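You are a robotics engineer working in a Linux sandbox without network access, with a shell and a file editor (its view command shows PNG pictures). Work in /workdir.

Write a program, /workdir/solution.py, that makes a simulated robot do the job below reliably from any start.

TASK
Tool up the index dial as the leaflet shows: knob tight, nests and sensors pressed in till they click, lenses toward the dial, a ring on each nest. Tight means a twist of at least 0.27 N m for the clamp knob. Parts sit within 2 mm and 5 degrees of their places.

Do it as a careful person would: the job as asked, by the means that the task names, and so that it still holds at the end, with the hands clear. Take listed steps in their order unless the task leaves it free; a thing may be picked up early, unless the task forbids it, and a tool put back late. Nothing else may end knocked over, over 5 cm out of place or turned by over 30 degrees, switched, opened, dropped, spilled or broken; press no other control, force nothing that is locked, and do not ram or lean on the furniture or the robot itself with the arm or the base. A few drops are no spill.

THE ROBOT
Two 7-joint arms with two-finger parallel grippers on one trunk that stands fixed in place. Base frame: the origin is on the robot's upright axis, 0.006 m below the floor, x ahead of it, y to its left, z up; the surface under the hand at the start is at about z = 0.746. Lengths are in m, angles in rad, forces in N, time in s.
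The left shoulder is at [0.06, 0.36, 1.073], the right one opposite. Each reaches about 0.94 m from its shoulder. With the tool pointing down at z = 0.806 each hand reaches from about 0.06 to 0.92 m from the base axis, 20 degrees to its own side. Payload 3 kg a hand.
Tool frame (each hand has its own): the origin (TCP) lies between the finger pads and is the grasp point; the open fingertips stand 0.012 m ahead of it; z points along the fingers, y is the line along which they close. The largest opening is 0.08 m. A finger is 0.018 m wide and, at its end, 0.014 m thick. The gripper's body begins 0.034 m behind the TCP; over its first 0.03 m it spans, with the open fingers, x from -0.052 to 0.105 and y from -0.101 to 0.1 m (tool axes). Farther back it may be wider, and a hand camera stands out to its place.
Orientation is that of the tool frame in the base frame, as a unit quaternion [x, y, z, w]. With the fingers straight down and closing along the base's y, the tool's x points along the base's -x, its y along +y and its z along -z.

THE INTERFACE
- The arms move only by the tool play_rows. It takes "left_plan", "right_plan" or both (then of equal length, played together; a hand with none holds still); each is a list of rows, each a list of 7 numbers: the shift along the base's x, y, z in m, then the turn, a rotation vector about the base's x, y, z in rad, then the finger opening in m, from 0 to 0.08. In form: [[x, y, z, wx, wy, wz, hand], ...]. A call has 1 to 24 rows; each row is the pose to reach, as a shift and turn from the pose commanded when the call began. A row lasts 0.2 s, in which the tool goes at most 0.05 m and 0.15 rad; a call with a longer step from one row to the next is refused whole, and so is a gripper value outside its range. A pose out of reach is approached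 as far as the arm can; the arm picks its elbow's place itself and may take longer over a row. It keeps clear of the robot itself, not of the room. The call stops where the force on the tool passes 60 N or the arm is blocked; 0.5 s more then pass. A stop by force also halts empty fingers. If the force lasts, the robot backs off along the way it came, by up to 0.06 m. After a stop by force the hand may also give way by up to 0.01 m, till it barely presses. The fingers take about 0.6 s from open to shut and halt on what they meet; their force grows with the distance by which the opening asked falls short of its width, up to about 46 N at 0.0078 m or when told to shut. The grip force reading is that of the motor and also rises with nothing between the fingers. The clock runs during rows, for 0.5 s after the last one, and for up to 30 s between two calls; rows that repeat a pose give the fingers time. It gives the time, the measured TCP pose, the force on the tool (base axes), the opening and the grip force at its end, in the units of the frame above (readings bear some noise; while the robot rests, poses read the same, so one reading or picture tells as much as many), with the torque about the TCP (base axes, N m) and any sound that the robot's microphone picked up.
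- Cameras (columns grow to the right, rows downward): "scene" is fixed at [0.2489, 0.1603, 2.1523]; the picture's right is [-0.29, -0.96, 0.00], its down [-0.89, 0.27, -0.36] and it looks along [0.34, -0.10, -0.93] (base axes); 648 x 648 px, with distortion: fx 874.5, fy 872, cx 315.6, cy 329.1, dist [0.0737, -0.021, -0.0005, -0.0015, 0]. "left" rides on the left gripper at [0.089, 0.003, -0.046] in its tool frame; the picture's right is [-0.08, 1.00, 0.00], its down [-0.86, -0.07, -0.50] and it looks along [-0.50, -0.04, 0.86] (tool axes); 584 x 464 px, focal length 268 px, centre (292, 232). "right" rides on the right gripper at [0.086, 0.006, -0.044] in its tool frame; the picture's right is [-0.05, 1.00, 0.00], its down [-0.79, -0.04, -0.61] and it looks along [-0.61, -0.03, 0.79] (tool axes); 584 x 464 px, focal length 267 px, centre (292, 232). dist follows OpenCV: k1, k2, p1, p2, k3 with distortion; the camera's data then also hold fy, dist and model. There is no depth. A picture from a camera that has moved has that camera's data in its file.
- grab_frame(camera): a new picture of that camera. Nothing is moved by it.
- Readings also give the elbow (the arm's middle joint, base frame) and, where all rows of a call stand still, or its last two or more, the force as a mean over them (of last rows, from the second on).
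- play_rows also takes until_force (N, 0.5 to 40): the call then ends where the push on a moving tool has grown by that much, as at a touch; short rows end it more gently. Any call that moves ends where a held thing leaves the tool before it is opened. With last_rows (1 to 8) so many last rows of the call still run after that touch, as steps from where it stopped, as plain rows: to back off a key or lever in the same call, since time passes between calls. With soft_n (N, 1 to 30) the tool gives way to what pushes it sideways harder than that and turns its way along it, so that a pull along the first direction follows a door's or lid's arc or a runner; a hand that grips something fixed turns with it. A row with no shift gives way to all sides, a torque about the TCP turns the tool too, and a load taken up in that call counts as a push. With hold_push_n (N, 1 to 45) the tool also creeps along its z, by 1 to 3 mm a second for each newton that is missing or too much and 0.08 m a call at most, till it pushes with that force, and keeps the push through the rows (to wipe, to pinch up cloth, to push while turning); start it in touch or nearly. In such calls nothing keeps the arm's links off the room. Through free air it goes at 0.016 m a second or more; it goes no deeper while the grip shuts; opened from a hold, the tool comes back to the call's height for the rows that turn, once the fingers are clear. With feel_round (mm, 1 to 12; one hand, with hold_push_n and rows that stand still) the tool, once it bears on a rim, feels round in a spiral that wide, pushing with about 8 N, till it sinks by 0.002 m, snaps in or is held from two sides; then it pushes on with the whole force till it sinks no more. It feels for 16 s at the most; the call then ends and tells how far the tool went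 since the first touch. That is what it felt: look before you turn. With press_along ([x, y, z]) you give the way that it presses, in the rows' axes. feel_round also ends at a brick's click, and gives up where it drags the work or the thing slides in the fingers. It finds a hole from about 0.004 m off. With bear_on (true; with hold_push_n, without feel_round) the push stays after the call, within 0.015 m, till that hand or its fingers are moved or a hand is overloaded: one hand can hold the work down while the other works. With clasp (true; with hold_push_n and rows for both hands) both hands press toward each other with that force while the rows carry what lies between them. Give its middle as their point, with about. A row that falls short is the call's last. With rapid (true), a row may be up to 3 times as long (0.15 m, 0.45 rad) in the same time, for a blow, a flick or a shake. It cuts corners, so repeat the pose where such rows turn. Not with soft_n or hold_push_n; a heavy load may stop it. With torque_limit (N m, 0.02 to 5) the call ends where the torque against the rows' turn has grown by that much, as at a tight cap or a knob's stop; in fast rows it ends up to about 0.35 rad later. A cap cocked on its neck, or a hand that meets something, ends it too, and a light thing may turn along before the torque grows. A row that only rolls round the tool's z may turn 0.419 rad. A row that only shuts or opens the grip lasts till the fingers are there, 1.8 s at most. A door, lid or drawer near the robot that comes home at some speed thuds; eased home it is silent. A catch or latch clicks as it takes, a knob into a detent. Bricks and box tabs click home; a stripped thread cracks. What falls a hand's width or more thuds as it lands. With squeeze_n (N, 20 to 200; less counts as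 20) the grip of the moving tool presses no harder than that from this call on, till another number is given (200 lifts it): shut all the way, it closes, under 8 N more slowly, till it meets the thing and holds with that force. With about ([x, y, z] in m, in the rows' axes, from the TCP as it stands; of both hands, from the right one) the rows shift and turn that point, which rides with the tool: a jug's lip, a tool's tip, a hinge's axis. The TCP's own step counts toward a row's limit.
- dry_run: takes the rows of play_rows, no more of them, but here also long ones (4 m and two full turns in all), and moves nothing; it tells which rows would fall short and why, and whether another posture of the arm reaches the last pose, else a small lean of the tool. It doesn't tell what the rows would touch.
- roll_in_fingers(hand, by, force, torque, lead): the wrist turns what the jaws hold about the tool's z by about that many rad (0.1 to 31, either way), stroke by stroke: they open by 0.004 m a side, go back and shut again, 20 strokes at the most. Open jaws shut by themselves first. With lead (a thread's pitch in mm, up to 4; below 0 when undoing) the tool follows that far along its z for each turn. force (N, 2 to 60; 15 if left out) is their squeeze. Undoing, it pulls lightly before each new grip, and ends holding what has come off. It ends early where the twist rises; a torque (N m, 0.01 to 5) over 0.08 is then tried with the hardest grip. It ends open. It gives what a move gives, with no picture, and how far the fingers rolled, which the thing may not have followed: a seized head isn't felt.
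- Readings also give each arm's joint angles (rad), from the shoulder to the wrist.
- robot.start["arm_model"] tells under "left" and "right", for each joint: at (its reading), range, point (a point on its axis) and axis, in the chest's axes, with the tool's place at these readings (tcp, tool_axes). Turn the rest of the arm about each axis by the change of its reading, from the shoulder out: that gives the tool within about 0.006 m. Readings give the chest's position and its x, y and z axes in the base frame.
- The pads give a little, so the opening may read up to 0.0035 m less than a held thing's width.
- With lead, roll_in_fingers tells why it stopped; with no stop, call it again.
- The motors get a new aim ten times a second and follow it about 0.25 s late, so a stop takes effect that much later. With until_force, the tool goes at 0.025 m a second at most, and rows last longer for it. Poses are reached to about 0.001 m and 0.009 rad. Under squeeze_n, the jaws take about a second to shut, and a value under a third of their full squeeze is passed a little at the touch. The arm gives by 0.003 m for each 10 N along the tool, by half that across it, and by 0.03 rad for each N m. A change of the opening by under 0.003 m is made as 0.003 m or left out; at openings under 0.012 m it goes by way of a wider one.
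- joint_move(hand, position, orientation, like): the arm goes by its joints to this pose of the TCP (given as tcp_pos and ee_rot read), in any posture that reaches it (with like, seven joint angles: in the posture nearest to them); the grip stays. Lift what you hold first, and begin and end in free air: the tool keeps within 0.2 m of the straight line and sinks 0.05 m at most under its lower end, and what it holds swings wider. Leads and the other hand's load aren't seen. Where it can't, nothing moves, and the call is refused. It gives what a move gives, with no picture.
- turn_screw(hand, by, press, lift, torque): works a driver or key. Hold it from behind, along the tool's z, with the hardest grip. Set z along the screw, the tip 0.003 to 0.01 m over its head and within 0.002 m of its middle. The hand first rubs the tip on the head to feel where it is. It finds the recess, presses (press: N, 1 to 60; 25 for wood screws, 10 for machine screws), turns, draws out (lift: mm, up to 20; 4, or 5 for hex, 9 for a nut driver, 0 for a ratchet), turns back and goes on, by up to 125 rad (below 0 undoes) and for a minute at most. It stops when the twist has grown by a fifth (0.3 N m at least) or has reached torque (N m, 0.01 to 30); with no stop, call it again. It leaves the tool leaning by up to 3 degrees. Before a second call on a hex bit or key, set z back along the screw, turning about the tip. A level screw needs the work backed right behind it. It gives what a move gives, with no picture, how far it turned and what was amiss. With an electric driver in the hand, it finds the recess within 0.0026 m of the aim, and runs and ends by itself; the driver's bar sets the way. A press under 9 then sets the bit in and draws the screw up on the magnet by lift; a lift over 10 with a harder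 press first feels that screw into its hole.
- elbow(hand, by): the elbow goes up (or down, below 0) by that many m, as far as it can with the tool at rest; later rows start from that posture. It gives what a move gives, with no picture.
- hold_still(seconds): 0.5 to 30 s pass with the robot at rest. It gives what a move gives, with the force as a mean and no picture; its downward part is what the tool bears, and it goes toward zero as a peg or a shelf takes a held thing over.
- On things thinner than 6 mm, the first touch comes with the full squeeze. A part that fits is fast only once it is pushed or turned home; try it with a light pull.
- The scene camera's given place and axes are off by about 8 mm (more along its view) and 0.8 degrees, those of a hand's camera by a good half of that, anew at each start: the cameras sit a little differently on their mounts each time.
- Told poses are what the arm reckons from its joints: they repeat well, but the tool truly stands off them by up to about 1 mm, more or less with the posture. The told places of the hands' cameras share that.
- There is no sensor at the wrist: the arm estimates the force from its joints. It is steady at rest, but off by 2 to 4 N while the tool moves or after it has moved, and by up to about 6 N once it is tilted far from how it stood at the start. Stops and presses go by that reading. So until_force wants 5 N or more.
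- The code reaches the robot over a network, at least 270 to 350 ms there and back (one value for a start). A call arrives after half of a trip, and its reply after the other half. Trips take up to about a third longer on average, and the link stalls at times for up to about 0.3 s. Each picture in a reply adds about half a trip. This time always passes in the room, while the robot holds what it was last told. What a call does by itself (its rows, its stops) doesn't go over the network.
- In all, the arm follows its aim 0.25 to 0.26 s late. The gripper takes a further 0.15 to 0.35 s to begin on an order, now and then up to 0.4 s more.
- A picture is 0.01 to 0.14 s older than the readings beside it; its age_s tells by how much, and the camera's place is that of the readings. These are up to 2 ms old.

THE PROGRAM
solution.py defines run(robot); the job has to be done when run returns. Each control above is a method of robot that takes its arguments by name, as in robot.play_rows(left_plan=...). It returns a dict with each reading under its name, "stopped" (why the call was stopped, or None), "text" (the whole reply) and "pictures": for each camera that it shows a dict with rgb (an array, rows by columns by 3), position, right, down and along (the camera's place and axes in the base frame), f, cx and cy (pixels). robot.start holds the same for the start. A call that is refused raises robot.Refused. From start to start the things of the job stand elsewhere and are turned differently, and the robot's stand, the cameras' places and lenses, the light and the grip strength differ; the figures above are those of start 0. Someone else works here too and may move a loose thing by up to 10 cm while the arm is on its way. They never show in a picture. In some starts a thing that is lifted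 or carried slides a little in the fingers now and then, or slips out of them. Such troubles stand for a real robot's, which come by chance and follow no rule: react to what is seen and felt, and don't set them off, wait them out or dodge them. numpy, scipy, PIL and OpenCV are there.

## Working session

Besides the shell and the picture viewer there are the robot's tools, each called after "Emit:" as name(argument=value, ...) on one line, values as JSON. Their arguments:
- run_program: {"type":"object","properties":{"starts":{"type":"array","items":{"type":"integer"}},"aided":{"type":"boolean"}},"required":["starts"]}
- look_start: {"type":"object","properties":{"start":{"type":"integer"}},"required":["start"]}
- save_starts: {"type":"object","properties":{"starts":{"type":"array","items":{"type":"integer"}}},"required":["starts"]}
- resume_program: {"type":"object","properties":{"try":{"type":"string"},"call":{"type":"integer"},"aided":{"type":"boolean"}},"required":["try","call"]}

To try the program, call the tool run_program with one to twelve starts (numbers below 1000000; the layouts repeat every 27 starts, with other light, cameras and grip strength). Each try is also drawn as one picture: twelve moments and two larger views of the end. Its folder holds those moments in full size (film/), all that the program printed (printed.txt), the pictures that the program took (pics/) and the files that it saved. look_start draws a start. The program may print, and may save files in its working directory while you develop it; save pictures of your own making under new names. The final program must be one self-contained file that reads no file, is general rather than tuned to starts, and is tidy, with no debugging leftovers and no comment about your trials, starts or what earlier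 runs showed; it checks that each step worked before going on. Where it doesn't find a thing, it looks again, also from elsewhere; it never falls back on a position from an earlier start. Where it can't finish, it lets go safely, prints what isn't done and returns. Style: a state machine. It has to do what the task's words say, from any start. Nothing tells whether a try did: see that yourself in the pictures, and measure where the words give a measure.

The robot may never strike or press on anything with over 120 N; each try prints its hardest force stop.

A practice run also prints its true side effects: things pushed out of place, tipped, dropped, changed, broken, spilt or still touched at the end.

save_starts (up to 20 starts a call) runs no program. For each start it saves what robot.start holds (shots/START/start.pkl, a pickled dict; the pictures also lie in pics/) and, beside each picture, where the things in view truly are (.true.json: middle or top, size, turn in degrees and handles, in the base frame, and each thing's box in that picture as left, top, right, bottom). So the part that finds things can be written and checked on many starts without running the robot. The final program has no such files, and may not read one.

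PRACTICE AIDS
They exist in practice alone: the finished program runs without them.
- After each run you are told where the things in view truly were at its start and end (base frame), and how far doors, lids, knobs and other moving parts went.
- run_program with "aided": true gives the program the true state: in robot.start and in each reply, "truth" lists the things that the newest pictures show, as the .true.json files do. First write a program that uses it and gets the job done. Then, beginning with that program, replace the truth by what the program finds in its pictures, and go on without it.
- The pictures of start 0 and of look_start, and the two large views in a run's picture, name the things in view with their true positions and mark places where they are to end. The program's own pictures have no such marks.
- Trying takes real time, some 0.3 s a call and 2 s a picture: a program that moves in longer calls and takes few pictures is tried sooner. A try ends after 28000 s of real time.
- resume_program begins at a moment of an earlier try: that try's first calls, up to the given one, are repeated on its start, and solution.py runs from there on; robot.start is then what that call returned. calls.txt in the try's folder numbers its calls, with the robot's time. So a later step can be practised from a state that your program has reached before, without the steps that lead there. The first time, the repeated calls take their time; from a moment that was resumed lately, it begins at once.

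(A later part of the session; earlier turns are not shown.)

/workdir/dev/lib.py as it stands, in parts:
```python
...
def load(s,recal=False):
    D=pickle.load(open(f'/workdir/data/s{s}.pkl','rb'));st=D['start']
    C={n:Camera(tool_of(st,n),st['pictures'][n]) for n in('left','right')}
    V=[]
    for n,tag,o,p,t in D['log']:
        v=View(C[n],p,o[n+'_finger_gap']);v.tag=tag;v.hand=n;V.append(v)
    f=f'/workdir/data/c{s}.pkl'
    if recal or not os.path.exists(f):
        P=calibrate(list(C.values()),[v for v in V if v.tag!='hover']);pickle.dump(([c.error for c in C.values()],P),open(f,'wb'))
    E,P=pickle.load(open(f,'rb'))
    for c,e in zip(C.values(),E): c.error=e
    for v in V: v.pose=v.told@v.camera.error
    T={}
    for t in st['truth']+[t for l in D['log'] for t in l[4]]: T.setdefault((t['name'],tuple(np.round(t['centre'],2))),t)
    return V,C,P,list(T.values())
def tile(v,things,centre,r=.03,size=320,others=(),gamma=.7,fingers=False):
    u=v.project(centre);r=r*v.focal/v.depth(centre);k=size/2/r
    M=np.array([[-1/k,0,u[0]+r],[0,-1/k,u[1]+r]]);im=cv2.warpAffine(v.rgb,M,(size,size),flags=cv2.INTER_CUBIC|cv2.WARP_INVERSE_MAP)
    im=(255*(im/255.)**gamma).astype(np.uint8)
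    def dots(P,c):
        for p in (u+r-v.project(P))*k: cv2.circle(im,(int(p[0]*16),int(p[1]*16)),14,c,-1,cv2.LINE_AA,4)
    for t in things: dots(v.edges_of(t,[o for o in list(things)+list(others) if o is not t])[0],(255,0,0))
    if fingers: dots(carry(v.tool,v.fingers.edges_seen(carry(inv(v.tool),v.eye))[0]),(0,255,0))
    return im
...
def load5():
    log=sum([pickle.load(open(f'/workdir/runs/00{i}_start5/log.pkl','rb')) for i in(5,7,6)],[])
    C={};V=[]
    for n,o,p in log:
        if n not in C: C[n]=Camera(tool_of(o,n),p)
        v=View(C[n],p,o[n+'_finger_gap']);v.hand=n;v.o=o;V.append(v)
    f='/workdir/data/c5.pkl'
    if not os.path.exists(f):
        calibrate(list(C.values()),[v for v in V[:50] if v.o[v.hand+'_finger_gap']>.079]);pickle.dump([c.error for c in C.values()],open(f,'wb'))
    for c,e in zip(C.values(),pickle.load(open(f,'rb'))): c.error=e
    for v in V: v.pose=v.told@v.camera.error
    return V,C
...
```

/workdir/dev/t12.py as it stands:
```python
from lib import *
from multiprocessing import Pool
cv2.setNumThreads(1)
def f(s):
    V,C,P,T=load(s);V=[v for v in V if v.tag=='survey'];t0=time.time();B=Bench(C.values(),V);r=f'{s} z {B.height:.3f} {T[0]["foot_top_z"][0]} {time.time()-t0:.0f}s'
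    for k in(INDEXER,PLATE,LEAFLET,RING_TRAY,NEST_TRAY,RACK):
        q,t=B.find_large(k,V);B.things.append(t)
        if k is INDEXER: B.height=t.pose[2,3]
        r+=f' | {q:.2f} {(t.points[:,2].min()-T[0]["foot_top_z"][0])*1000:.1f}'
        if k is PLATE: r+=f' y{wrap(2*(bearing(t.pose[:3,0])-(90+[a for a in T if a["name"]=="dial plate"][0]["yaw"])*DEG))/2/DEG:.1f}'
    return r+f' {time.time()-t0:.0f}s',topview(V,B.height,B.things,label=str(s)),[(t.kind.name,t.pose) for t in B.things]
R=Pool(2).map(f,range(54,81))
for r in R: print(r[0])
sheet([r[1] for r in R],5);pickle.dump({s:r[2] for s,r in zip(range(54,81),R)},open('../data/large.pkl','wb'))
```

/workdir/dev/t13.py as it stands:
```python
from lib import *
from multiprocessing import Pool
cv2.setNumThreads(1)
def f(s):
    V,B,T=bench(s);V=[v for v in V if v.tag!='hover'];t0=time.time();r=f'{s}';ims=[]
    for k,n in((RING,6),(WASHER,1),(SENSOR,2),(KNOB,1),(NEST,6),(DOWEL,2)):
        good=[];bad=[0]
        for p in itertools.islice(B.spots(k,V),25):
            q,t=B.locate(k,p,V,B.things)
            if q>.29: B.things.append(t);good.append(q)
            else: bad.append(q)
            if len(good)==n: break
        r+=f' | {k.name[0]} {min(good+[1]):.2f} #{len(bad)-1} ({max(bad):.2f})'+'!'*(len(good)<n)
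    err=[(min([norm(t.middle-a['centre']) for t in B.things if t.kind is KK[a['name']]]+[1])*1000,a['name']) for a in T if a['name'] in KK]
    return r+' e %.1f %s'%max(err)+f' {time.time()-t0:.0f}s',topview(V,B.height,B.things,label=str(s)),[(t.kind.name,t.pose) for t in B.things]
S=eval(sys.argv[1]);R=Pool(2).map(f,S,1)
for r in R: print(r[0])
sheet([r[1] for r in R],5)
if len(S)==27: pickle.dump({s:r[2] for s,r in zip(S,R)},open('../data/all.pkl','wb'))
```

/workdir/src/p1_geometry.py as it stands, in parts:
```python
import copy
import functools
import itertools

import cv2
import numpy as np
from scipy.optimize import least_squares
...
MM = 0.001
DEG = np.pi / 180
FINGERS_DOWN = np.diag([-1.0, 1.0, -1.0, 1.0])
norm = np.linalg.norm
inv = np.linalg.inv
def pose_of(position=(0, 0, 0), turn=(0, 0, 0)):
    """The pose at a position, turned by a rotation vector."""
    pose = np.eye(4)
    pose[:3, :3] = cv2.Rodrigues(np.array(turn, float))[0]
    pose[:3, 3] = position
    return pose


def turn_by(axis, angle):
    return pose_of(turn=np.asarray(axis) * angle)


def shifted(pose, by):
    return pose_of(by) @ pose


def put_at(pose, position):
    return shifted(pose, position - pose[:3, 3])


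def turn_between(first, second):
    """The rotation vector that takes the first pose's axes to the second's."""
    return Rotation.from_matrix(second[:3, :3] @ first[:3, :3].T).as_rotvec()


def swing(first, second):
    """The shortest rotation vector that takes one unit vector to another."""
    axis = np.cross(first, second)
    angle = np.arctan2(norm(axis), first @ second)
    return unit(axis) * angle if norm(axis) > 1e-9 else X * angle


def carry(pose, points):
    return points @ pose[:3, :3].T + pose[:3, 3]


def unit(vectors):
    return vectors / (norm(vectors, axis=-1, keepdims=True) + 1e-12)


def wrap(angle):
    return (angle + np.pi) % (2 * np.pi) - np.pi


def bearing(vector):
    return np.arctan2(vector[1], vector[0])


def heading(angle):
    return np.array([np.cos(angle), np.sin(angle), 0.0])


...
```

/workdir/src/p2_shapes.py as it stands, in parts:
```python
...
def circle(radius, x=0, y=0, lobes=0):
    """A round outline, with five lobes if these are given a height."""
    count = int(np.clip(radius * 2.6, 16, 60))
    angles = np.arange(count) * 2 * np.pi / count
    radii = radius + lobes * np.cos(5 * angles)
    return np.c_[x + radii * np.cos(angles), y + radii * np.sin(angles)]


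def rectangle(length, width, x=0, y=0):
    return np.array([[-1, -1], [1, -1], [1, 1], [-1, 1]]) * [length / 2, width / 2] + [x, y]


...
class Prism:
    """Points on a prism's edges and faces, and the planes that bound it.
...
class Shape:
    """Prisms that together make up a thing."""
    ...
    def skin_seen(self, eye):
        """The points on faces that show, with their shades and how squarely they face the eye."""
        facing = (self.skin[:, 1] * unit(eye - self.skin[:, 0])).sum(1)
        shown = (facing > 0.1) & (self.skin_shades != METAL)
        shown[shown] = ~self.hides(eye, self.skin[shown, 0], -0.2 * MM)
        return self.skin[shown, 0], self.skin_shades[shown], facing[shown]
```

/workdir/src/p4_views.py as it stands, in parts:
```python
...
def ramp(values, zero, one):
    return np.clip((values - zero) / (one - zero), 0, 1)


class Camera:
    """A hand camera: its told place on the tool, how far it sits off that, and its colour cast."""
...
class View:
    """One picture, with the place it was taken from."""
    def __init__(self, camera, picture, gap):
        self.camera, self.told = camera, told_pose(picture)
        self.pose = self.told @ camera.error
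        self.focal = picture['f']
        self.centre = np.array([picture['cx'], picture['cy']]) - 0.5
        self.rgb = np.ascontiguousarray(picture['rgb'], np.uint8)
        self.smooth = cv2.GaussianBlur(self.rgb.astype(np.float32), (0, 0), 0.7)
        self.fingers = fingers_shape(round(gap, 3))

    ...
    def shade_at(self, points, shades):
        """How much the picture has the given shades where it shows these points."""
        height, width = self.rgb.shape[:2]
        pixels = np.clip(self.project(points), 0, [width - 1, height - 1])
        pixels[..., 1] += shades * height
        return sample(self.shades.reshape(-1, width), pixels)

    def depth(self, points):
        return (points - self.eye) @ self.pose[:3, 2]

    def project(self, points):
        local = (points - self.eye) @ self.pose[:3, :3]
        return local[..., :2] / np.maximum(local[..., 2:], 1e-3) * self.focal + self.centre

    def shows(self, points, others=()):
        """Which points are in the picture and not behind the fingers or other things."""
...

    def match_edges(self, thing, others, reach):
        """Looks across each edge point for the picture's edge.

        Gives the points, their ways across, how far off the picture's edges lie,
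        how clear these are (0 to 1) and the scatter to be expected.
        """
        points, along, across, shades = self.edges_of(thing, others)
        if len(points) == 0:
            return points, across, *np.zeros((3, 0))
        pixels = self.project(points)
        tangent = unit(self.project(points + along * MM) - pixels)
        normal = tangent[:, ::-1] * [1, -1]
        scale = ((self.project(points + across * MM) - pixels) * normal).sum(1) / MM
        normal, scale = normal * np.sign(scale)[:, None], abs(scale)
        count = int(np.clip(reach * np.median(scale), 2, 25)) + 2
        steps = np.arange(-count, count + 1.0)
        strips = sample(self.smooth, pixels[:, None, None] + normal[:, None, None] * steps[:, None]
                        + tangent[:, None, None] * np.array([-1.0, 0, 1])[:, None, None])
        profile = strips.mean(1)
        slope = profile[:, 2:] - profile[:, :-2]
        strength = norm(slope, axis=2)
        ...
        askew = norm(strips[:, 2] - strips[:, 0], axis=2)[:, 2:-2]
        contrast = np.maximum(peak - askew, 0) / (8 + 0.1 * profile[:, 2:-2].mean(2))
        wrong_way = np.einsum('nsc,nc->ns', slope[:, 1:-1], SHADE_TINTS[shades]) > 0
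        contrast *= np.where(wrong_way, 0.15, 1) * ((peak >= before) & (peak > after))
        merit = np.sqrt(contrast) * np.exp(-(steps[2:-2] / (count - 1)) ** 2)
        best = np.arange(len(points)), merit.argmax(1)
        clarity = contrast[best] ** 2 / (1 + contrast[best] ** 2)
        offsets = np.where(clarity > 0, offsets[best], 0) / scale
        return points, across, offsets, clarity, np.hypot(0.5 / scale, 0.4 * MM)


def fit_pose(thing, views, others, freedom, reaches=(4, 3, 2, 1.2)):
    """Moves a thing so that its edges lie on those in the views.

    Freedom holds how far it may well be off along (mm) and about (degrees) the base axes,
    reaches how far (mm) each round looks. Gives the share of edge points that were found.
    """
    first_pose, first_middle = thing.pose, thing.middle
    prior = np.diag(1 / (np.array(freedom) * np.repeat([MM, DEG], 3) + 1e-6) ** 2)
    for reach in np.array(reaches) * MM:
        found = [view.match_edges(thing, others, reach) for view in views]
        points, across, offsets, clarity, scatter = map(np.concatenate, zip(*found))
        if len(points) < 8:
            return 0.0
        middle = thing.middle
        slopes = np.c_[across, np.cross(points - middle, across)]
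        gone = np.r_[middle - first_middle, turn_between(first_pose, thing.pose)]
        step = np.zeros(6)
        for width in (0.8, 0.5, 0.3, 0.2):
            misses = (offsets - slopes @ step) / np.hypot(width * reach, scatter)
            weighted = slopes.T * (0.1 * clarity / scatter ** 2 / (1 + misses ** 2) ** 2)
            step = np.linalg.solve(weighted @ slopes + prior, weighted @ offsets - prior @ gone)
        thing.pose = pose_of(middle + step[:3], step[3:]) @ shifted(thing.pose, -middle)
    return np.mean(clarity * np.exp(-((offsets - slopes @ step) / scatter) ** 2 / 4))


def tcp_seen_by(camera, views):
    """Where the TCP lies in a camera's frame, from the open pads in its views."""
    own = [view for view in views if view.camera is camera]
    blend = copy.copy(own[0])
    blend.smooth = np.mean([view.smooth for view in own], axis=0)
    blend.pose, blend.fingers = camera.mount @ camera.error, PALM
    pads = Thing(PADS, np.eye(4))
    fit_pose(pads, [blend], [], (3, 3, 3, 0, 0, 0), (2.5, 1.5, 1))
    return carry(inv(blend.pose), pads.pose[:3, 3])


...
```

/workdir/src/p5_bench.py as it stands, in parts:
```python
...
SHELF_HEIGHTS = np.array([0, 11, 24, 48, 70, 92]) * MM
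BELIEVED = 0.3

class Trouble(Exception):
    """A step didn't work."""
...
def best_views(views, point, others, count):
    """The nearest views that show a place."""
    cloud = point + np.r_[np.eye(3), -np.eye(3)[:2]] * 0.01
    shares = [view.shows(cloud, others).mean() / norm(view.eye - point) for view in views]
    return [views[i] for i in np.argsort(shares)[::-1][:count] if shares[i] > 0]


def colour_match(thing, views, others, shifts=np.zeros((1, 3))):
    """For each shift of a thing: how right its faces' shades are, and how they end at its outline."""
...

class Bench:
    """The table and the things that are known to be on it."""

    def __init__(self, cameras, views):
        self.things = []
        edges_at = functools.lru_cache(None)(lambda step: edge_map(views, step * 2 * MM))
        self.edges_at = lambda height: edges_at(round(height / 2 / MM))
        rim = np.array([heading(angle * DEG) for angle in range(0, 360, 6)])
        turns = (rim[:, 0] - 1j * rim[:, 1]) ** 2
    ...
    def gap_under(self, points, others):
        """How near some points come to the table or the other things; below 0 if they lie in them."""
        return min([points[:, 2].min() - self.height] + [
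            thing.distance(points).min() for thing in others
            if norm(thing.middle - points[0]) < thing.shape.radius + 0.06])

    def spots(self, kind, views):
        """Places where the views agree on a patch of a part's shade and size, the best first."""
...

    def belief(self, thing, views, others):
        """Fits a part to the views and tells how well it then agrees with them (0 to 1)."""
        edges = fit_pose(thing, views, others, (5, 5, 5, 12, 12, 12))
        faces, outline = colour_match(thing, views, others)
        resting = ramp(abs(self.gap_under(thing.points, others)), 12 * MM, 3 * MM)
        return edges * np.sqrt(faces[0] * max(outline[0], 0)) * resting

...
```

```bash
cd /workdir && cat > src/p3_things.py <<'E'


# ---------------------------------------------------------------------------
# The hand, in the tool's frame
# ---------------------------------------------------------------------------

OPEN = 0.08
FINGERTIPS = 0.012
PALM = Prism(rectangle(42, 204), -105, -35)


@functools.lru_cache(None)
def finger_prisms(gap, tips):
    prisms = []
    for outline, half_width in (([(-tips, 0), (6, 0), (6, 14.5), (-tips, 14.5)], 9),
                                ([(6, 7.5), (23, 17), (23, 26.5), (6, 16)], 10),
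                                ([(22, 11), (40, 3), (40, 26.5), (22, 26.5)], 11)):
        outline = np.array(outline) + [0, gap / 2]
        for side in (outline, outline[::-1] * [1, -1]):
            prisms.append(Prism(side, -half_width, half_width, turn=Y * np.pi / 2))
    return prisms


@functools.lru_cache(None)
def fingers_shape(gap):
    return Shape(*finger_prisms(round(gap / MM), FINGERTIPS / MM))


@functools.lru_cache(None)
def hand_in_picture(gap):
    """What a hand's own camera sees of it."""
    return Shape(PALM, *finger_prisms(round(gap / MM), 10))


def body_shape(lens):
    """The hand without its fingers: palm, plug, camera and wrist."""
    x, y, z = carry(lens, -Z * 0.026) / MM
    return Shape(PALM, Prism(rectangle(60, 204), -105, -55),
                 Prism(rectangle(24, 32, -41), -82, -46),
                 Prism(rectangle(44, 36, x - 4, y), z - 22, z + 22),
                 Prism(rectangle(x, 36, x / 2), -110, z),
                 Prism(circle(46), -150, -105), Prism(circle(90), -152, -112),
                 Prism(circle(75), -300, -152))


# ---------------------------------------------------------------------------
# The things of the job; each one's frame has its origin in the middle of its foot
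# ---------------------------------------------------------------------------

def around(count, radius, first=0):
    """Places evenly spaced on a circle; the first one's angle is in degrees."""
    return [radius * heading((first + i * 360 / count) * DEG)[:2] for i in range(count)]


def attitudes(tilts=(0,), yaws=(0,), rolls=(0,)):
    return [turn_by(Z, yaw * DEG) @ turn_by(Y, tilt * DEG) @ turn_by(Z, roll * DEG)
            for tilt in tilts for yaw in yaws for roll in rolls]


def spins(step, end=360):
    return attitudes(yaws=range(0, end, step))


@dataclass(eq=False)
class Hold:
    """Where a part may be pinched: how high up and how wide it is there (mm), from which sides."""
    height: float
    width: float
    sides: list
    cost: float = 0


@dataclass(eq=False)
class Kind:
    name: str
    shape: Shape
    lies: list = ()       # the attitudes it may be found in, the usual one first
    shade: int = METAL    # the shade that gives a small part away
    twins: list = ()      # turns that only its details tell apart
    holds: list = ()
    fits: list = ()       # the ways round in which it fits its seat
    is_round: bool = False
    either_way_up: bool = False
    most_lean: float = 46  # of the tool at the seat, in degrees
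    entry: float = 0      # how far above its seat it begins to go in, in mm
    lead_in: float = 2.5  # how much farther it has to go to be surely in, in mm
    push: float = 18      # the push that takes it home, in N
    pressed: bool = False
    clicks: bool = False


class Thing:
    def __init__(self, kind, pose):
        self.kind, self.shape, self.pose = kind, kind.shape, pose

    @property
    def middle(self):
        return carry(self.pose, self.shape.middle)

    @property
    def points(self):
        return carry(self.pose, self.shape.points)

    def distance(self, points):
        return self.shape.distance(carry(inv(self.pose), points))


POSTS = [(118, 38), (118, -38)]
DOWEL_HOLES = around(2, 40)
NEST_HOLES = around(6, 71.9, 30)
ALL_ROUND = range(0, 360, 30)

PADS = Kind('pads', Shape(*(Prism(rectangle(0.2, 9.1, 8.9, y), -5.7, 9.6, BLACK, 0)
                            for y in (-44.55, 44.55))))
INDEXER = Kind(
    'indexer',
    Shape(Prism(rectangle(195, 160, 36.5), 0, 10, bevel=0.5),
          Prism(rectangle(113, 110), 10, 48, bevel=3),
          Prism(circle(52), 52, 64, bevel=0.5, holes=[(4, *place) for place in DOWEL_HOLES]),
          Prism(circle(10), 64, 88), Prism(circle(3.8), 88, 110),
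          Prism(circle(18, -31.5), 56, 101, turn=Y * np.pi / 2),
          *(Prism(rectangle(18, 28, x, y), 10, 67.5, METAL, 0.6, [(2.6, x, y - 7), (2.6, x, y + 7)])
            for x, y in POSTS),
          *(Prism(circle(4.8, x, y), 10, 14.5) for x in (-50, 122) for y in (-69, 69))),
    attitudes(yaws=range(-90, 91, 3)))
LEAFLET = Kind(
    'leaflet',
    Shape(Prism(np.array([(0, 0), (165, 0), (160, 261), (0, 5)]), -210, 210, turn=X * np.pi / 2)),
    attitudes(yaws=range(-90, 91, 2)))
RING_TRAY = Kind(
    'ring tray',
    Shape(Prism(rectangle(110, 166), 0, 6, BLACK),
          *(Prism(circle(13, x, y), 6, 16) for x in (-29, 29) for y in (-58, 0, 58))),
    spins(4, 180))
NEST_TRAY = Kind('nest tray', Shape(Prism(rectangle(110, 166), 0, 14.2, WHITE)), spins(4, 180))
RACK = Kind('rack', Shape(Prism(rectangle(40, 190), 0, 24.3, WHITE)),
            attitudes((0, 90), range(0, 180, 4)))
PLATE = Kind(
    'dial plate',
    Shape(Prism(circle(95), 0, 8, GREY, 0.5, [(4, *place) for place in DOWEL_HOLES]
                + [(8.1, *place) for place in NEST_HOLES]),
          Prism(circle(22), 8, 26, holes=[(10, 0, 0)])),
    spins(5, 180), holds=[Hold(17, 44, spins(15))], fits=spins(180), most_lean=31,
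    entry=46, lead_in=26)
DOWEL = Kind(
    'dowel', Shape(Prism(circle(3.9), 0, 18), Prism(circle(7), 18, 38, BLACK)),
    attitudes((0, 180)) + attitudes((45, 90, 135), ALL_ROUND), BLACK,
    holds=[Hold(27, 14, spins(15)), Hold(35, 14, spins(15), 0.5), Hold(17, 14, spins(15), 0.8)],
    fits=spins(15), is_round=True, entry=18, push=45, pressed=True)
WASHER = Kind(
    'washer', Shape(Prism(circle(17), 0, 8.8, YELLOW, 0.6, [(4.3, 0, 0)])),
    attitudes() + attitudes((35, 80), ALL_ROUND), YELLOW,
    holds=[Hold(4.6, 34, spins(15)), Hold(7, 34, spins(15), 0.5)],
    fits=spins(15), is_round=True, either_way_up=True, entry=20, lead_in=4)
KNOB = Kind(
    'knob',
    Shape(Prism(circle(8), 0, 16.6, BLACK), Prism(circle(17, lobes=2.5), 16.6, 28.5, BLACK, 0.7)),
    attitudes((0, 180), (0, 18, 36, 54)) + attitudes((55, 90, 140), ALL_ROUND, (36,)), BLACK,
    holds=[Hold(22, 38, spins(36)), Hold(7, 16, spins(18), 1)],
    fits=spins(15), most_lean=10, entry=10.5, lead_in=1.5, push=10)
SENSOR = Kind(
    'sensor',
    Shape(Prism(rectangle(15.6, 24), 10, 44, YELLOW),
          Prism(rectangle(20, 18, -31), -8, -7.7, LENS, 0, turn=Y * np.pi / 2),
          Prism(circle(2.1, 0, -7), 0, 10, GREY), Prism(circle(2.1, 0, 7), 0, 10, GREY)),
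    attitudes((90,), range(0, 180, 15), (0, 90, 180, 270)) + attitudes((180,), ALL_ROUND), YELLOW,
    twins=[pose_of(Z * 0.027, axis * np.pi) @ pose_of(-Z * 0.027) for axis in (X, Y, Z)],
    holds=[Hold(height, width, attitudes(yaws=yaws), cost + more)
           for height, cost in ((27, 0), (17, 0.1), (37, 0.1), (12, 0.6), (42, 0.6))
           for width, yaws, more in ((24, (0, 180), 0), (16, (90, 270), 0.2))]
    + [Hold(22, 44, attitudes((90,), (0,), (90, 270)), 1.5)],
    fits=attitudes(), entry=10, lead_in=4, push=50, pressed=True, clicks=True)
NEST = Kind(
    'nest',
    Shape(Prism(circle(8), 0, 8), Prism(circle(18.9), 8, 19, BLACK), Prism(circle(13.5), 19, 24),
          Prism(circle(10.7), 24, 32.5, bevel=0), Prism(circle(9), 32.5, 34.4, bevel=0)),
    attitudes((0, 180)) + attitudes((35, 90, 120), ALL_ROUND), BLACK,
    holds=[Hold(13.5, 38, spins(15)), Hold(17, 38, spins(15), 0.3), Hold(29, 22, spins(15), 0.4)],
    fits=spins(15), is_round=True, entry=8, push=50, pressed=True, clicks=True)
RING = Kind(
    'ring', Shape(Prism(circle(16.1), 0, 7.2, WHITE, 1.2, [(10.7, 0, 0)])),
    attitudes() + attitudes((35, 80), ALL_ROUND), WHITE,
    holds=[Hold(4.2, 32, spins(15)), Hold(6, 32, spins(15), 0.5)],
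    fits=spins(15), is_round=True, either_way_up=True, entry=10.4, lead_in=4)
E
python - <<'E'
s=open('/workdir/src/p4_views.py').read()
s=s.replace("self.fingers = fingers_shape(round(gap, 3))","self.hand = hand_in_picture(round(gap, 3))").replace("self.fingers","self.hand").replace("blend.pose, blend.fingers = camera.mount @ camera.error, PALM","blend.pose, blend.hand = camera.mount @ camera.error, Shape(PALM)")
s=s.replace('''    def match_edges(self, thing, others, reach):
        """Looks across each edge point for the picture's edge.
''','''    def match_edges(self, thing, others, reach, shift):
        """Looks across each edge point, moved by a shift, for the picture's edge.
''').replace('''        pixels = self.project(points)
        tangent = unit(self.project(points + along * MM) - pixels)''','''        pixels = self.project(points + shift)
        tangent = unit(self.project(points + shift + along * MM) - pixels)''').replace("self.project(points + across * MM)","self.project(points + shift + across * MM)").replace("np.hypot(0.5 / scale, 0.4 * MM)","np.hypot(0.5 / scale, 0.3 * MM)")
a=s.index("def fit_pose(");b=s.index("def tcp_seen_by")
s=s[:a]+'''def fit_poses(freedoms, views, others, reaches=(4, 3, 2, 1.2)):
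    """Moves things so that their edges lie on those in the views.

    Freedoms tell for each thing how far it may well be off along (mm) and about (degrees)
    the base axes, reaches how far (mm) each round looks. The first view's place is taken as
    told, the others may be a little off. Gives each thing's share of edge points found.
    """
    things = list(freedoms)
    firsts = [(thing.pose, thing.middle) for thing in things]
    spreads = np.r_[(np.array(list(freedoms.values())) * np.repeat([MM, DEG], 3)).ravel(),
                    np.zeros(3), np.full(3 * len(views) - 3, 0.6 * MM)]
    prior = np.diag(1 / (spreads + 1e-6) ** 2)
    shifts = np.zeros((len(views), 3))
    for reach in np.array(reaches) * MM:
        found = []
        for (i, thing), (j, view) in itertools.product(enumerate(things), enumerate(views)):
            points, across, *match = view.match_edges(
                thing, others + things[:i] + things[i + 1:], reach, shifts[j])
            slopes = np.zeros((len(points), len(spreads) // 3, 3))
            slopes[:, 2 * i] = slopes[:, 2 * len(things) + j] = across
            slopes[:, 2 * i + 1] = np.cross(points - thing.middle, across)
            found.append((np.full(len(points), i), slopes.reshape(-1, len(spreads)), *match))
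        owners, slopes, offsets, clarity, scatter = map(np.concatenate, zip(*found))
        gone = np.r_[np.ravel([(thing.middle - middle, turn_between(pose, thing.pose))
                               for thing, (pose, middle) in zip(things, firsts)]), shifts.ravel()]
        step = np.zeros(len(spreads))
        for width in (0.8, 0.5, 0.3, 0.2):
            misses = (offsets - slopes @ step) / np.hypot(width * reach, scatter)
            weighted = slopes.T * (0.1 * clarity / scatter ** 2 / (1 + misses ** 2) ** 2)
            step = np.linalg.solve(weighted @ slopes + prior, weighted @ offsets - prior @ gone)
        for thing, (shift, turn) in zip(things, step[:6 * len(things)].reshape(-1, 2, 3)):
            thing.pose = pose_of(thing.middle + shift, turn) @ shifted(thing.pose, -thing.middle)
        shifts += step[6 * len(things):].reshape(-1, 3)
    support = clarity * np.exp(-((offsets - slopes @ step) / scatter) ** 2 / 4)
    return [support[owners == i].sum() / ((owners == i).sum() + 5) for i in range(len(things))]


def fit_pose(thing, views, others, freedom, reaches=(4, 3, 2, 1.2)):
    return fit_poses({thing: freedom}, views, others, reaches)[0] if views else 0.0


'''+s[b:]
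open('/workdir/src/p4_views.py','w').write(s)
s=open('/workdir/src/p1_geometry.py').read()
s=s.replace("import functools\nimport itertools\n","import functools\nimport heapq\nimport itertools\nfrom dataclasses import dataclass\n")
open('/workdir/src/p1_geometry.py','w').write(s)
s=open('/workdir/src/p5_bench.py').read()
a=s.index("    def belief(")
s=s[:a]+'''    def belief(self, thing, views, others, freedom=(5, 5, 5, 12, 12, 12)):
        """Fits a part to the views and tells how well it then agrees with them (0 to 1)."""
        edges = fit_pose(thing, views, others, freedom)
        faces, outline = colour_match(thing, views, others)
        gap = self.gap_under(thing.points, others)
        resting = ramp(gap, 12 * MM, 3 * MM) * ramp(gap, -14 * MM, -9 * MM)
        alone = all(norm(thing.middle - other.middle) > 0.012 for other in others
                    if other.kind.shade == thing.kind.shade != METAL)
        return edges * np.sqrt(faces[0] * max(outline[0], 0)) * resting * alone

    def locate(self, kind, spot, views, others):
        """The likeliest pose of a small part near a spot, and the belief in it."""
        others = [t for t in others if norm(t.middle - spot) < t.shape.radius + 0.12]
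        views = best_views(views, spot, others, 7)
        if not views:
            return 0, None
        telling = kind.shape.skin[kind.shape.skin_shades == kind.shade, 0].mean(0)
        shifts = np.array(list(itertools.product(np.arange(-8, 9, 4) * MM, repeat=3)))
        guesses = []
        for attitude in kind.lies:
            thing = Thing(kind, shifted(attitude, spot - carry(attitude, telling)))
            thing.pose[2, 3] += max(0, self.height + 8 * MM - thing.points[:, 2].min())
            scores = sum(colour_match(thing, views[:4], others, shifts))
            thing.pose = shifted(thing.pose, shifts[scores.argmax()])
            guesses.append((scores.max(), thing))
        guesses[1:] = sorted(guesses[1:], key=lambda guess: -guess[0])[:len(guesses) // 8]
        belief, thing = max([(self.belief(thing, views, others), thing) for _, thing in guesses],
                            key=lambda pair: pair[0])
        if belief > BELIEVED:
            tell_twins_apart(thing, views, others)
            belief = self.belief(thing, views, others)
            settle(thing)
        return belief, thing

    def find_small(self, kind, views, wanted):
        """Adds up to so many parts of a kind that the views show and that aren't known yet."""
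        for spot in itertools.islice(self.spots(kind, views), 12 + 3 * wanted if wanted else 0):
            belief, thing = self.locate(kind, spot, views, self.things)
            if belief > BELIEVED:
                self.things.append(thing)
                wanted -= 1
                if wanted == 0:
                    break
'''
s=s.replace("BELIEVED = 0.3","BELIEVED = 0.25")
s=s.replace('''class Bench:''','''def tell_twins_apart(thing, views, others):
    """Turns a part the way round in which its details, such as pins and lens, agree best."""
    def agreement(pose):
        total, weights = np.full(7, 2.0), np.full(7, 4.0)
        for view in views:
            points, shades, facing = thing.shape.skin_seen(carry(inv(pose), view.eye))
            points = carry(pose, points)
            weight = facing * view.shows(points, others) * (0.2 / view.depth(thing.middle)) ** 2
            total += np.bincount(shades, weight * view.shade_at(points, shades), 7)
            weights += np.bincount(shades, weight, 7)
        return (total / weights).sum()

    if thing.kind.twins:
        thing.pose = max([thing.pose, *(thing.pose @ thing.kind.twins)], key=agreement)


def settle(part):
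    """Takes a part that is nearly level for level, and turns a round one's y axis level."""
    pose = part.pose
    if part.kind.either_way_up and pose[2, 2] < 0:
        pose = pose @ pose_of(2 * part.shape.middle[2] * Z, X * np.pi)
    if part.kind.is_round:
        pose = pose @ turn_by(Z, bearing(pose[2]))
    upward = max([*pose[:3, :3].T, *-pose[:3, :3].T], key=lambda axis: axis[2])
    if upward[2] > np.cos(5 * DEG):
        pose = pose_of(part.middle, swing(upward, Z)) @ shifted(pose, -part.middle)
    part.pose = pose


class Bench:''')
open('/workdir/src/p5_bench.py','w').write(s)
E
cat > src/p6_arm.py <<'E'


# ---------------------------------------------------------------------------
# An arm with its hand and camera
# ---------------------------------------------------------------------------

UPPER_ARM, FOREARM, FOREARM_KINK = 0.3266, 0.3928, 0.211
WRIST_OFFSET, HAND_LENGTH = 0.088, 0.207
TWIST_MIDDLE, TWIST_SPAN = -0.785, 2.86
GIVE_ALONG, GIVE_ACROSS = 0.33 * MM, 0.15 * MM  # for each newton on the tool
PAD_GIVE = 1.3 * MM
TOUCH = 8


class Arm:
    def __init__(self, robot, name):
        self.robot, self.name = robot, name
        self.side = 1 if name == 'left' else -1
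        self.shoulder = np.add(robot.start['chest position'],
                               robot.start['arm_model'][name]['point'][0])
        self.load, self.load_pose, self.clicked = None, None, False
        self.read(robot.start)
        self.aim, self.opening = self.pose, OPEN
        self.camera = Camera(self.pose, robot.start['pictures'][name])
        self.body = body_shape(self.camera.mount)
        self.parking = shifted(FINGERS_DOWN, self.shoulder + [0.22, 0.26 * self.side, 0])

    def read(self, reply):
        self.pose = pose_of(reply[f'{self.name}_tcp_pos'],
                            Rotation.from_quat(reply[f'{self.name}_ee_rot']).as_rotvec())
        self.gap = reply[f'{self.name}_finger_gap']
        self.force = np.array(reply[f'{self.name}_wrist_force'])
        self.torque = np.array(reply[f'{self.name}_torque'])
        self.clicked |= 'snap' in reply['text'] or 'click' in reply['text']
        if self.load:
            self.load.pose = self.pose @ self.load_pose

    def things(self, pose=None):
        """The hand as obstacles."""
        pose = self.pose if pose is None else pose
        return [Thing(Kind('hand', shape), pose)
                for shape in (self.body, fingers_shape(round(self.gap, 3)))]

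    def posture(self, poses):
        """For tool poses, with the elbow up: the wrist's distance and its roll, bend and twist."""
        across, closing, along, places = poses[:, :3].transpose(2, 0, 1)
        flange = places - along * HAND_LENGTH - self.shoulder
        forearm = unit(flange * [1, 1, 0])
        for _ in range(3):
            offset = unit(forearm - along * dot(forearm, along)[:, None])
            wrist = flange - offset * WRIST_OFFSET
            stretch, line = norm(wrist, axis=1), unit(wrist)
            dip = FOREARM_KINK + np.arccos(np.clip(
                (stretch ** 2 + FOREARM ** 2 - UPPER_ARM ** 2) / (2 * stretch * FOREARM), -1, 1))
            sideways = unit(np.cross(Z, line))
            forearm = line * np.cos(dip)[:, None] + np.cross(sideways, line) * np.sin(dip)[:, None]
        roll = np.arctan2(dot(along, sideways), dot(along, np.cross(sideways, forearm)))
        twist = -self.side * np.arctan2(dot(offset, closing), -dot(offset, across))
        bend = np.arccos(np.clip(dot(forearm, along), -1, 1))
        return stretch, roll, bend, TWIST_MIDDLE + wrap(twist - TWIST_MIDDLE)

    def strain(self, poses, spare=1.0):
        """How awkward tool poses are for the arm; infinite where too little is to spare."""
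        stretch, roll, bend, twist = self.posture(np.reshape(poses, (-1, 4, 4)))
        reserves = np.array([(UPPER_ARM + FOREARM - stretch) / 0.008, (stretch - 0.22) / 0.02,
                             (2.0 - abs(roll)) / 0.15, (bend - 0.15) / 0.08, (2.9 - bend) / 0.15,
                             (TWIST_SPAN - abs(twist - TWIST_MIDDLE)) / 0.2])
        cost = (0.6 / np.maximum(reserves, 0.5)).sum(0)
        return np.where(reserves.min(0) > spare, cost, np.inf)

    def path(self, *corners, pace=0.04):
        """Poses from the aim on by way of the corners, turning the way the wrist can."""
        poses = np.array([self.aim, *corners])
        states = []
        for pose, twist in zip(poses, self.posture(poses)[3]):
            lean = swing(-Z, pose[:3, 2])
            yaw = bearing(-(pose_of(turn=-lean) @ pose)[:3, 0])
            rough_yaw = bearing(pose[:3, 3] - self.shoulder) + self.side * twist
            states.append(np.r_[pose[:3, 3], lean, rough_yaw + wrap(yaw - rough_yaw)])
        steps = []
        for first, last in zip(states, states[1:]):
            change = last - first
            count = max(norm(change[:3]) / pace, (norm(change[3:6]) + abs(change[6])) / 0.14)
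            if count > 1e-3:
                steps += steps[-1:] + list(np.linspace(first, last, int(count) + 2)[1:])
        return [pose_of(step[:3], step[3:6]) @ turn_by(Z, step[6]) @ FINGERS_DOWN for step in steps]

    def play(self, poses, **options):
        """Goes through the poses. Tells whether a touch that was asked for ended the move."""
        for first in range(0, len(poses), 20):
            batch = poses[first:first + 20]
            rows = [[*(pose - self.aim)[:3, 3], *turn_between(self.aim, pose), self.opening]
                    for pose in batch]
            reply = self.robot.play_rows(**{f'{self.name}_plan': np.array(rows).tolist()}, **options)
            self.read(reply)
            start, self.aim = self.aim, batch[-1]
            touched = 'as was asked' in (reply['stopped'] or '')
            if touched and 'until_force' in options:
                way = unit((self.aim - start)[:3, 3])
                self.aim = shifted(self.aim, way * (way @ (self.pose - self.aim)[:3, 3]))
            elif reply['stopped'] or 'out of reach' in reply['text']:
                self.aim = self.pose
            self.check_load()
            if touched:
                return True
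            if reply['stopped'] or norm((self.aim - batch[-1])[:3, 3]) > 5 * MM:
                raise Trouble(f'the {self.name} arm stopped short: {reply["stopped"]}')
        return False

    def check_load(self):
        if self.load and self.gap < 3 * MM:
            raise Trouble(f'the {self.load.kind.name} left the {self.name} hand')

    def go(self, *corners):
        """Moves through free air."""
        self.play(self.path(*corners, pace=0.025 if self.load else 0.04))
        drift = (self.pose - self.aim)[:3, 3]
        share = 1 if norm(drift) > 2 * MM else 0.2
        turned = pose_of(turn=turn_between(self.aim, self.pose) * share) @ self.aim
        self.aim = put_at(turned, self.aim[:3, 3] + drift * share)

    def feel_to(self, goal, force=TOUCH):
        """Moves slowly in a straight line. Tells whether it touched something on the way."""
        return self.play(self.path(goal, pace=0.006), until_force=force)

    def set_opening(self, opening):
        if abs(opening - self.opening) > 1e-4:
            self.opening = opening
            self.play([self.aim])

    def push_down(self, force, rest, done=lambda: False):
        """Pushes down in small steps, giving way sideways, till a force or a condition is met."""
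        for _ in range(30):
            load = self.force - rest
            if load[2] > force - 1.5 or done():
                return
            sideways = np.clip(load - np.clip(load, -1.5, 1.5), -7, 7) * [1, 1, 0] * GIVE_ACROSS
            self.play([shifted(self.aim, sideways - Z * min(force - load[2], 8) * GIVE_ALONG)])

    def ease_off(self):
        """Takes the aim back to where the tool is, so that it pushes no more."""
        self.play(self.path(put_at(self.aim, self.pose[:3, 3])))

    def let_go(self, room):
        self.load = None
        self.set_opening(min(self.gap + room, OPEN))

    def look(self):
        picture = self.robot.grab_frame(camera=self.name)['pictures'][self.name]
        return View(self.camera, picture, self.gap)
E
cat >> src/p1_geometry.py <<'E'
E
python - <<'E'
s=open('/workdir/src/p1_geometry.py').read()
s=s.replace('''def wrap(angle):''','''def dot(first, second):
    return (first * second).sum(-1)


def wrap(angle):''')
open('/workdir/src/p1_geometry.py','w').write(s)
s=open('/workdir/dev/t13.py').read()
s=s.replace("q>.29","q>BELIEVED").replace("(RING,6),(WASHER,1),(SENSOR,2)","(RING,6),(SENSOR,2),(WASHER,1)").replace("    return r+' e","""    for a in T:
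        if a['name']=='ring sensor':
            t=min([t for t in B.things if t.kind is SENSOR],key=lambda t:norm(t.middle-a['centre']));r+=f" [{wrap(bearing(t.pose[:3,2])-(a['yaw']-90)*DEG)/DEG:.0f} {t.pose[2,0]:.1f}]"
    return r+' e""")
open('/workdir/dev/t13.py','w').write(s)
E
sed -i 's/v\.fingers\./v.hand./; s/v\.hand=n/v.arm=n/g; s/v\.o\[v\.hand+/v.o[v.arm+/' dev/lib.py; cd dev; python t12.py | cut -c1-110 | awk 'NR%5==1'; time python t13.py "range(54,81)"
```

```text
54 z 0.744 0.746 2s | 0.57 -0.5 | 0.71 -0.3 y-0.4 | 0.72 2.1 | 0.38 -0.7 | 0.75 -0.3 | 0.74 -0.1 11s
59 z 0.732 0.731 2s | 0.59 -0.7 | 0.74 -0.5 y0.5 | 0.64 -1.0 | 0.42 0.0 | 0.71 0.2 | 0.67 0.0 10s
64 z 0.740 0.738 2s | 0.58 0.0 | 0.74 0.3 y0.0 | 0.73 3.4 | 0.37 1.0 | 0.78 1.2 | 0.81 0.6 10s
69 z 0.736 0.736 2s | 0.58 -0.6 | 0.73 -0.3 y-0.2 | 0.63 -0.3 | 0.39 -0.8 | 0.70 0.3 | 0.72 -0.5 10s
74 z 0.740 0.74 2s | 0.55 0.3 | 0.68 0.5 y-0.1 | 0.55 1.2 | 0.40 -0.3 | 0.63 0.6 | 0.59 0.0 10s
79 z 0.744 0.743 2s | 0.61 0.1 | 0.78 -0.2 y-0.5 | 0.64 2.4 | 0.42 2.0 | 0.67 0.3 | 0.67 -0.0 9s
54 | r 0.59 #0 (0.00) | s 0.35 #1 (0.06) | w 0.64 #0 (0.00) | k 0.47 #2 (0.13) | n 0.26 #1 (0.00) | d 0.35 #0 (0.00) [0 1.0] [-0 1.0] e 169.1 pull dowel 16s
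55 | r 0.60 #0 (0.00) | s 0.39 #1 (0.06) | w 0.66 #0 (0.00) | k 0.59 #0 (0.00) | n 0.39 #4 (0.13) | d 0.41 #0 (0.00) [23 0.0] [-1 1.0] e 72.2 pull dowel 16s
56 | r 0.54 #0 (0.00) | s 0.53 #1 (0.06) | w 0.44 #0 (0.00) | k 0.55 #1 (0.13) | n 0.37 #3 (0.08) | d 0.55 #1 (0.00) [-0 1.0] [0 1.0] e 1.7 clamp knob 16s
57 | r 0.55 #0 (0.00) | s 0.41 #1 (0.06) | w 0.68 #0 (0.00) | k 0.48 #2 (0.10) | n 0.28 #17 (0.11) | d 0.60 #1 (0.00) [-0 1.0] [1 1.0] e 2.0 clamp knob 24s
58 | r 0.60 #0 (0.00) | s 0.44 #1 (0.06) | w 0.45 #0 (0.00) | k 0.59 #0 (0.00) | n 0.42 #0 (0.00) | d 0.59 #0 (0.00) [-0 1.0] [0 1.0] e 1.7 clamp knob 15s
59 | r 0.64 #0 (0.00) | s 0.53 #2 (0.07) | w 0.67 #0 (0.00) | k 0.45 #0 (0.00) | n 0.37 #0 (0.00) | d 0.48 #0 (0.00) [0 1.0] [0 1.0] e 2.2 clamp knob 16s
60 | r 0.61 #0 (0.00) | s 0.36 #0 (0.00) | w 0.37 #0 (0.00) | k 0.46 #0 (0.00) | n 0.43 #0 (0.00) | d 0.37 #0 (0.00) [-1 1.0] [-0 1.0] e 164.4 pull dowel 14s
61 | r 0.59 #0 (0.00) | s 0.55 #1 (0.05) | w 0.52 #0 (0.00) | k 0.70 #0 (0.00) | n 0.46 #0 (0.00) | d 0.36 #7 (0.14) [-0 1.0] [0 1.0] e 301.1 pull dowel 18s
62 | r 0.55 #0 (0.00) | s 0.47 #1 (0.05) | w 0.46 #0 (0.00) | k 0.56 #0 (0.00) | n 0.39 #0 (0.00) | d 0.33 #0 (0.00) [-1 1.0] [-1 1.0] e 211.8 pull dowel 15s
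63 | r 0.67 #0 (0.00) | s 0.36 #1 (0.07) | w 0.58 #0 (0.00) | k 0.48 #0 (0.00) | n 0.31 #2 (0.06) | d 0.31 #0 (0.00) [1 1.0] [1 1.0] e 246.7 pull dowel 16s
64 | r 0.60 #0 (0.00) | s 0.55 #1 (0.05) | w 0.42 #0 (0.00) | k 0.57 #0 (0.00) | n 0.36 #0 (0.00) | d 0.35 #0 (0.00) [0 1.0] [0 1.0] e 112.0 pull dowel 14s
65 | r 0.56 #0 (0.00) | s 0.42 #1 (0.07) | w 0.52 #0 (0.00) | k 0.66 #0 (0.00) | n 0.33 #0 (0.00) | d 0.36 #0 (0.00) [-1 1.0] [-1 1.0] e 135.0 pull dowel 15s
66 | r 0.56 #0 (0.00) | s 0.41 #1 (0.06) | w 0.36 #0 (0.00) | k 0.42 #2 (0.15) | n 0.34 #3 (0.16) | d 0.34 #0 (0.00) [-0 0.9] [0 1.0] e 72.7 pull dowel 17s
67 | r 0.53 #0 (0.00) | s 0.42 #1 (0.06) | w 0.71 #0 (0.00) | k 0.62 #0 (0.00) | n 0.40 #20 (0.19)! | d 0.61 #1 (0.00) [-0 1.0] [83 0.0] e 3.1 clamp knob 23s
68 | r 0.59 #0 (0.00) | s 0.55 #1 (0.08) | w 0.30 #0 (0.00) | k 0.55 #0 (0.00) | n 0.30 #2 (0.07) | d 0.51 #3 (0.13) [-1 1.0] [0 1.0] e 2.8 clamp knob 16s
69 | r 0.59 #0 (0.00) | s 0.46 #1 (0.08) | w 0.47 #0 (0.00) | k 0.56 #0 (0.00) | n 0.29 #2 (0.06) | d 0.44 #1 (0.00) [1 1.0] [-0 1.0] e 2.9 clamp knob 17s
70 | r 0.53 #1 (0.00) | s 0.45 #1 (0.05) | w 0.64 #0 (0.00) | k 0.60 #0 (0.00) | n 0.42 #8 (0.14) | d 0.42 #0 (0.00) [-1 1.0] [0 1.0] e 330.6 pull dowel 18s
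71 | r 0.55 #0 (0.00) | s 0.42 #1 (0.06) | w 0.49 #0 (0.00) | k 0.56 #0 (0.00) | n 0.37 #2 (0.04) | d 0.33 #0 (0.00) [0 1.0] [-179 -1.0] e 226.7 pull dowel 17s
72 | r 0.55 #0 (0.00) | s 0.41 #17 (0.23)! | w 0.50 #1 (0.13) | k 0.56 #0 (0.00) | n 0.28 #7 (0.09) | d 0.30 #0 (0.00) [-2 1.0] [108 1.0] e 164.8 pull dowel 39s
73 | r 0.60 #0 (0.00) | s 0.53 #1 (0.05) | w 0.57 #0 (0.00) | k 0.67 #0 (0.00) | n 0.33 #1 (0.12) | d 0.36 #0 (0.00) [0 1.0] [-0 1.0] e 263.8 pull dowel 19s
74 | r 0.50 #0 (0.00) | s 0.51 #16 (0.21)! | w 0.65 #0 (0.00) | k 0.54 #0 (0.00) | n 0.32 #1 (0.01) | d 0.47 #0 (0.00) [0 1.0] [57 1.0] e 84.5 ring sensor 34s
75 | r 0.57 #0 (0.00) | s 0.49 #0 (0.00) | w 0.46 #0 (0.00) | k 0.53 #0 (0.00) | n 0.37 #1 (0.03) | d 0.34 #0 (0.00) [-0 1.0] [1 1.0] e 261.1 pull dowel 15s
76 | r 0.55 #0 (0.00) | s 0.44 #1 (0.06) | w 0.44 #0 (0.00) | k 0.50 #0 (0.00) | n 0.39 #0 (0.00) | d 0.42 #0 (0.00) [-0 1.0] [2 1.0] e 2.8 clamp knob 15s
77 | r 0.61 #0 (0.00) | s 0.35 #1 (0.07) | w 0.53 #0 (0.00) | k 0.58 #0 (0.00) | n 0.34 #9 (0.09) | d 0.47 #1 (0.00) [0 1.0] [-2 1.0] e 3.0 clamp knob 21s
78 | r 0.63 #0 (0.00) | s 0.46 #1 (0.05) | w 0.45 #0 (0.00) | k 0.52 #0 (0.00) | n 0.37 #0 (0.00) | d 0.27 #1 (0.00) [-0 1.0] [0 1.0] e 400.7 pull dowel 15s
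79 | r 0.63 #0 (0.00) | s 0.43 #1 (0.07) | w 0.57 #0 (0.00) | k 0.58 #1 (0.14) | n 0.44 #0 (0.00) | d 0.36 #1 (0.00) [-0 1.0] [-0 1.0] e 114.3 pull dowel 15s
80 | r 0.68 #0 (0.00) | s 0.46 #1 (0.06) | w 0.58 #0 (0.00) | k 0.63 #0 (0.00) | n 0.42 #0 (0.00) | d 0.49 #1 (0.04) [0 1.0] [0 1.0] e 2.0 pull dowel 15s
real	4m46.624s
user	9m19.440s
sys	0m5.345s
```

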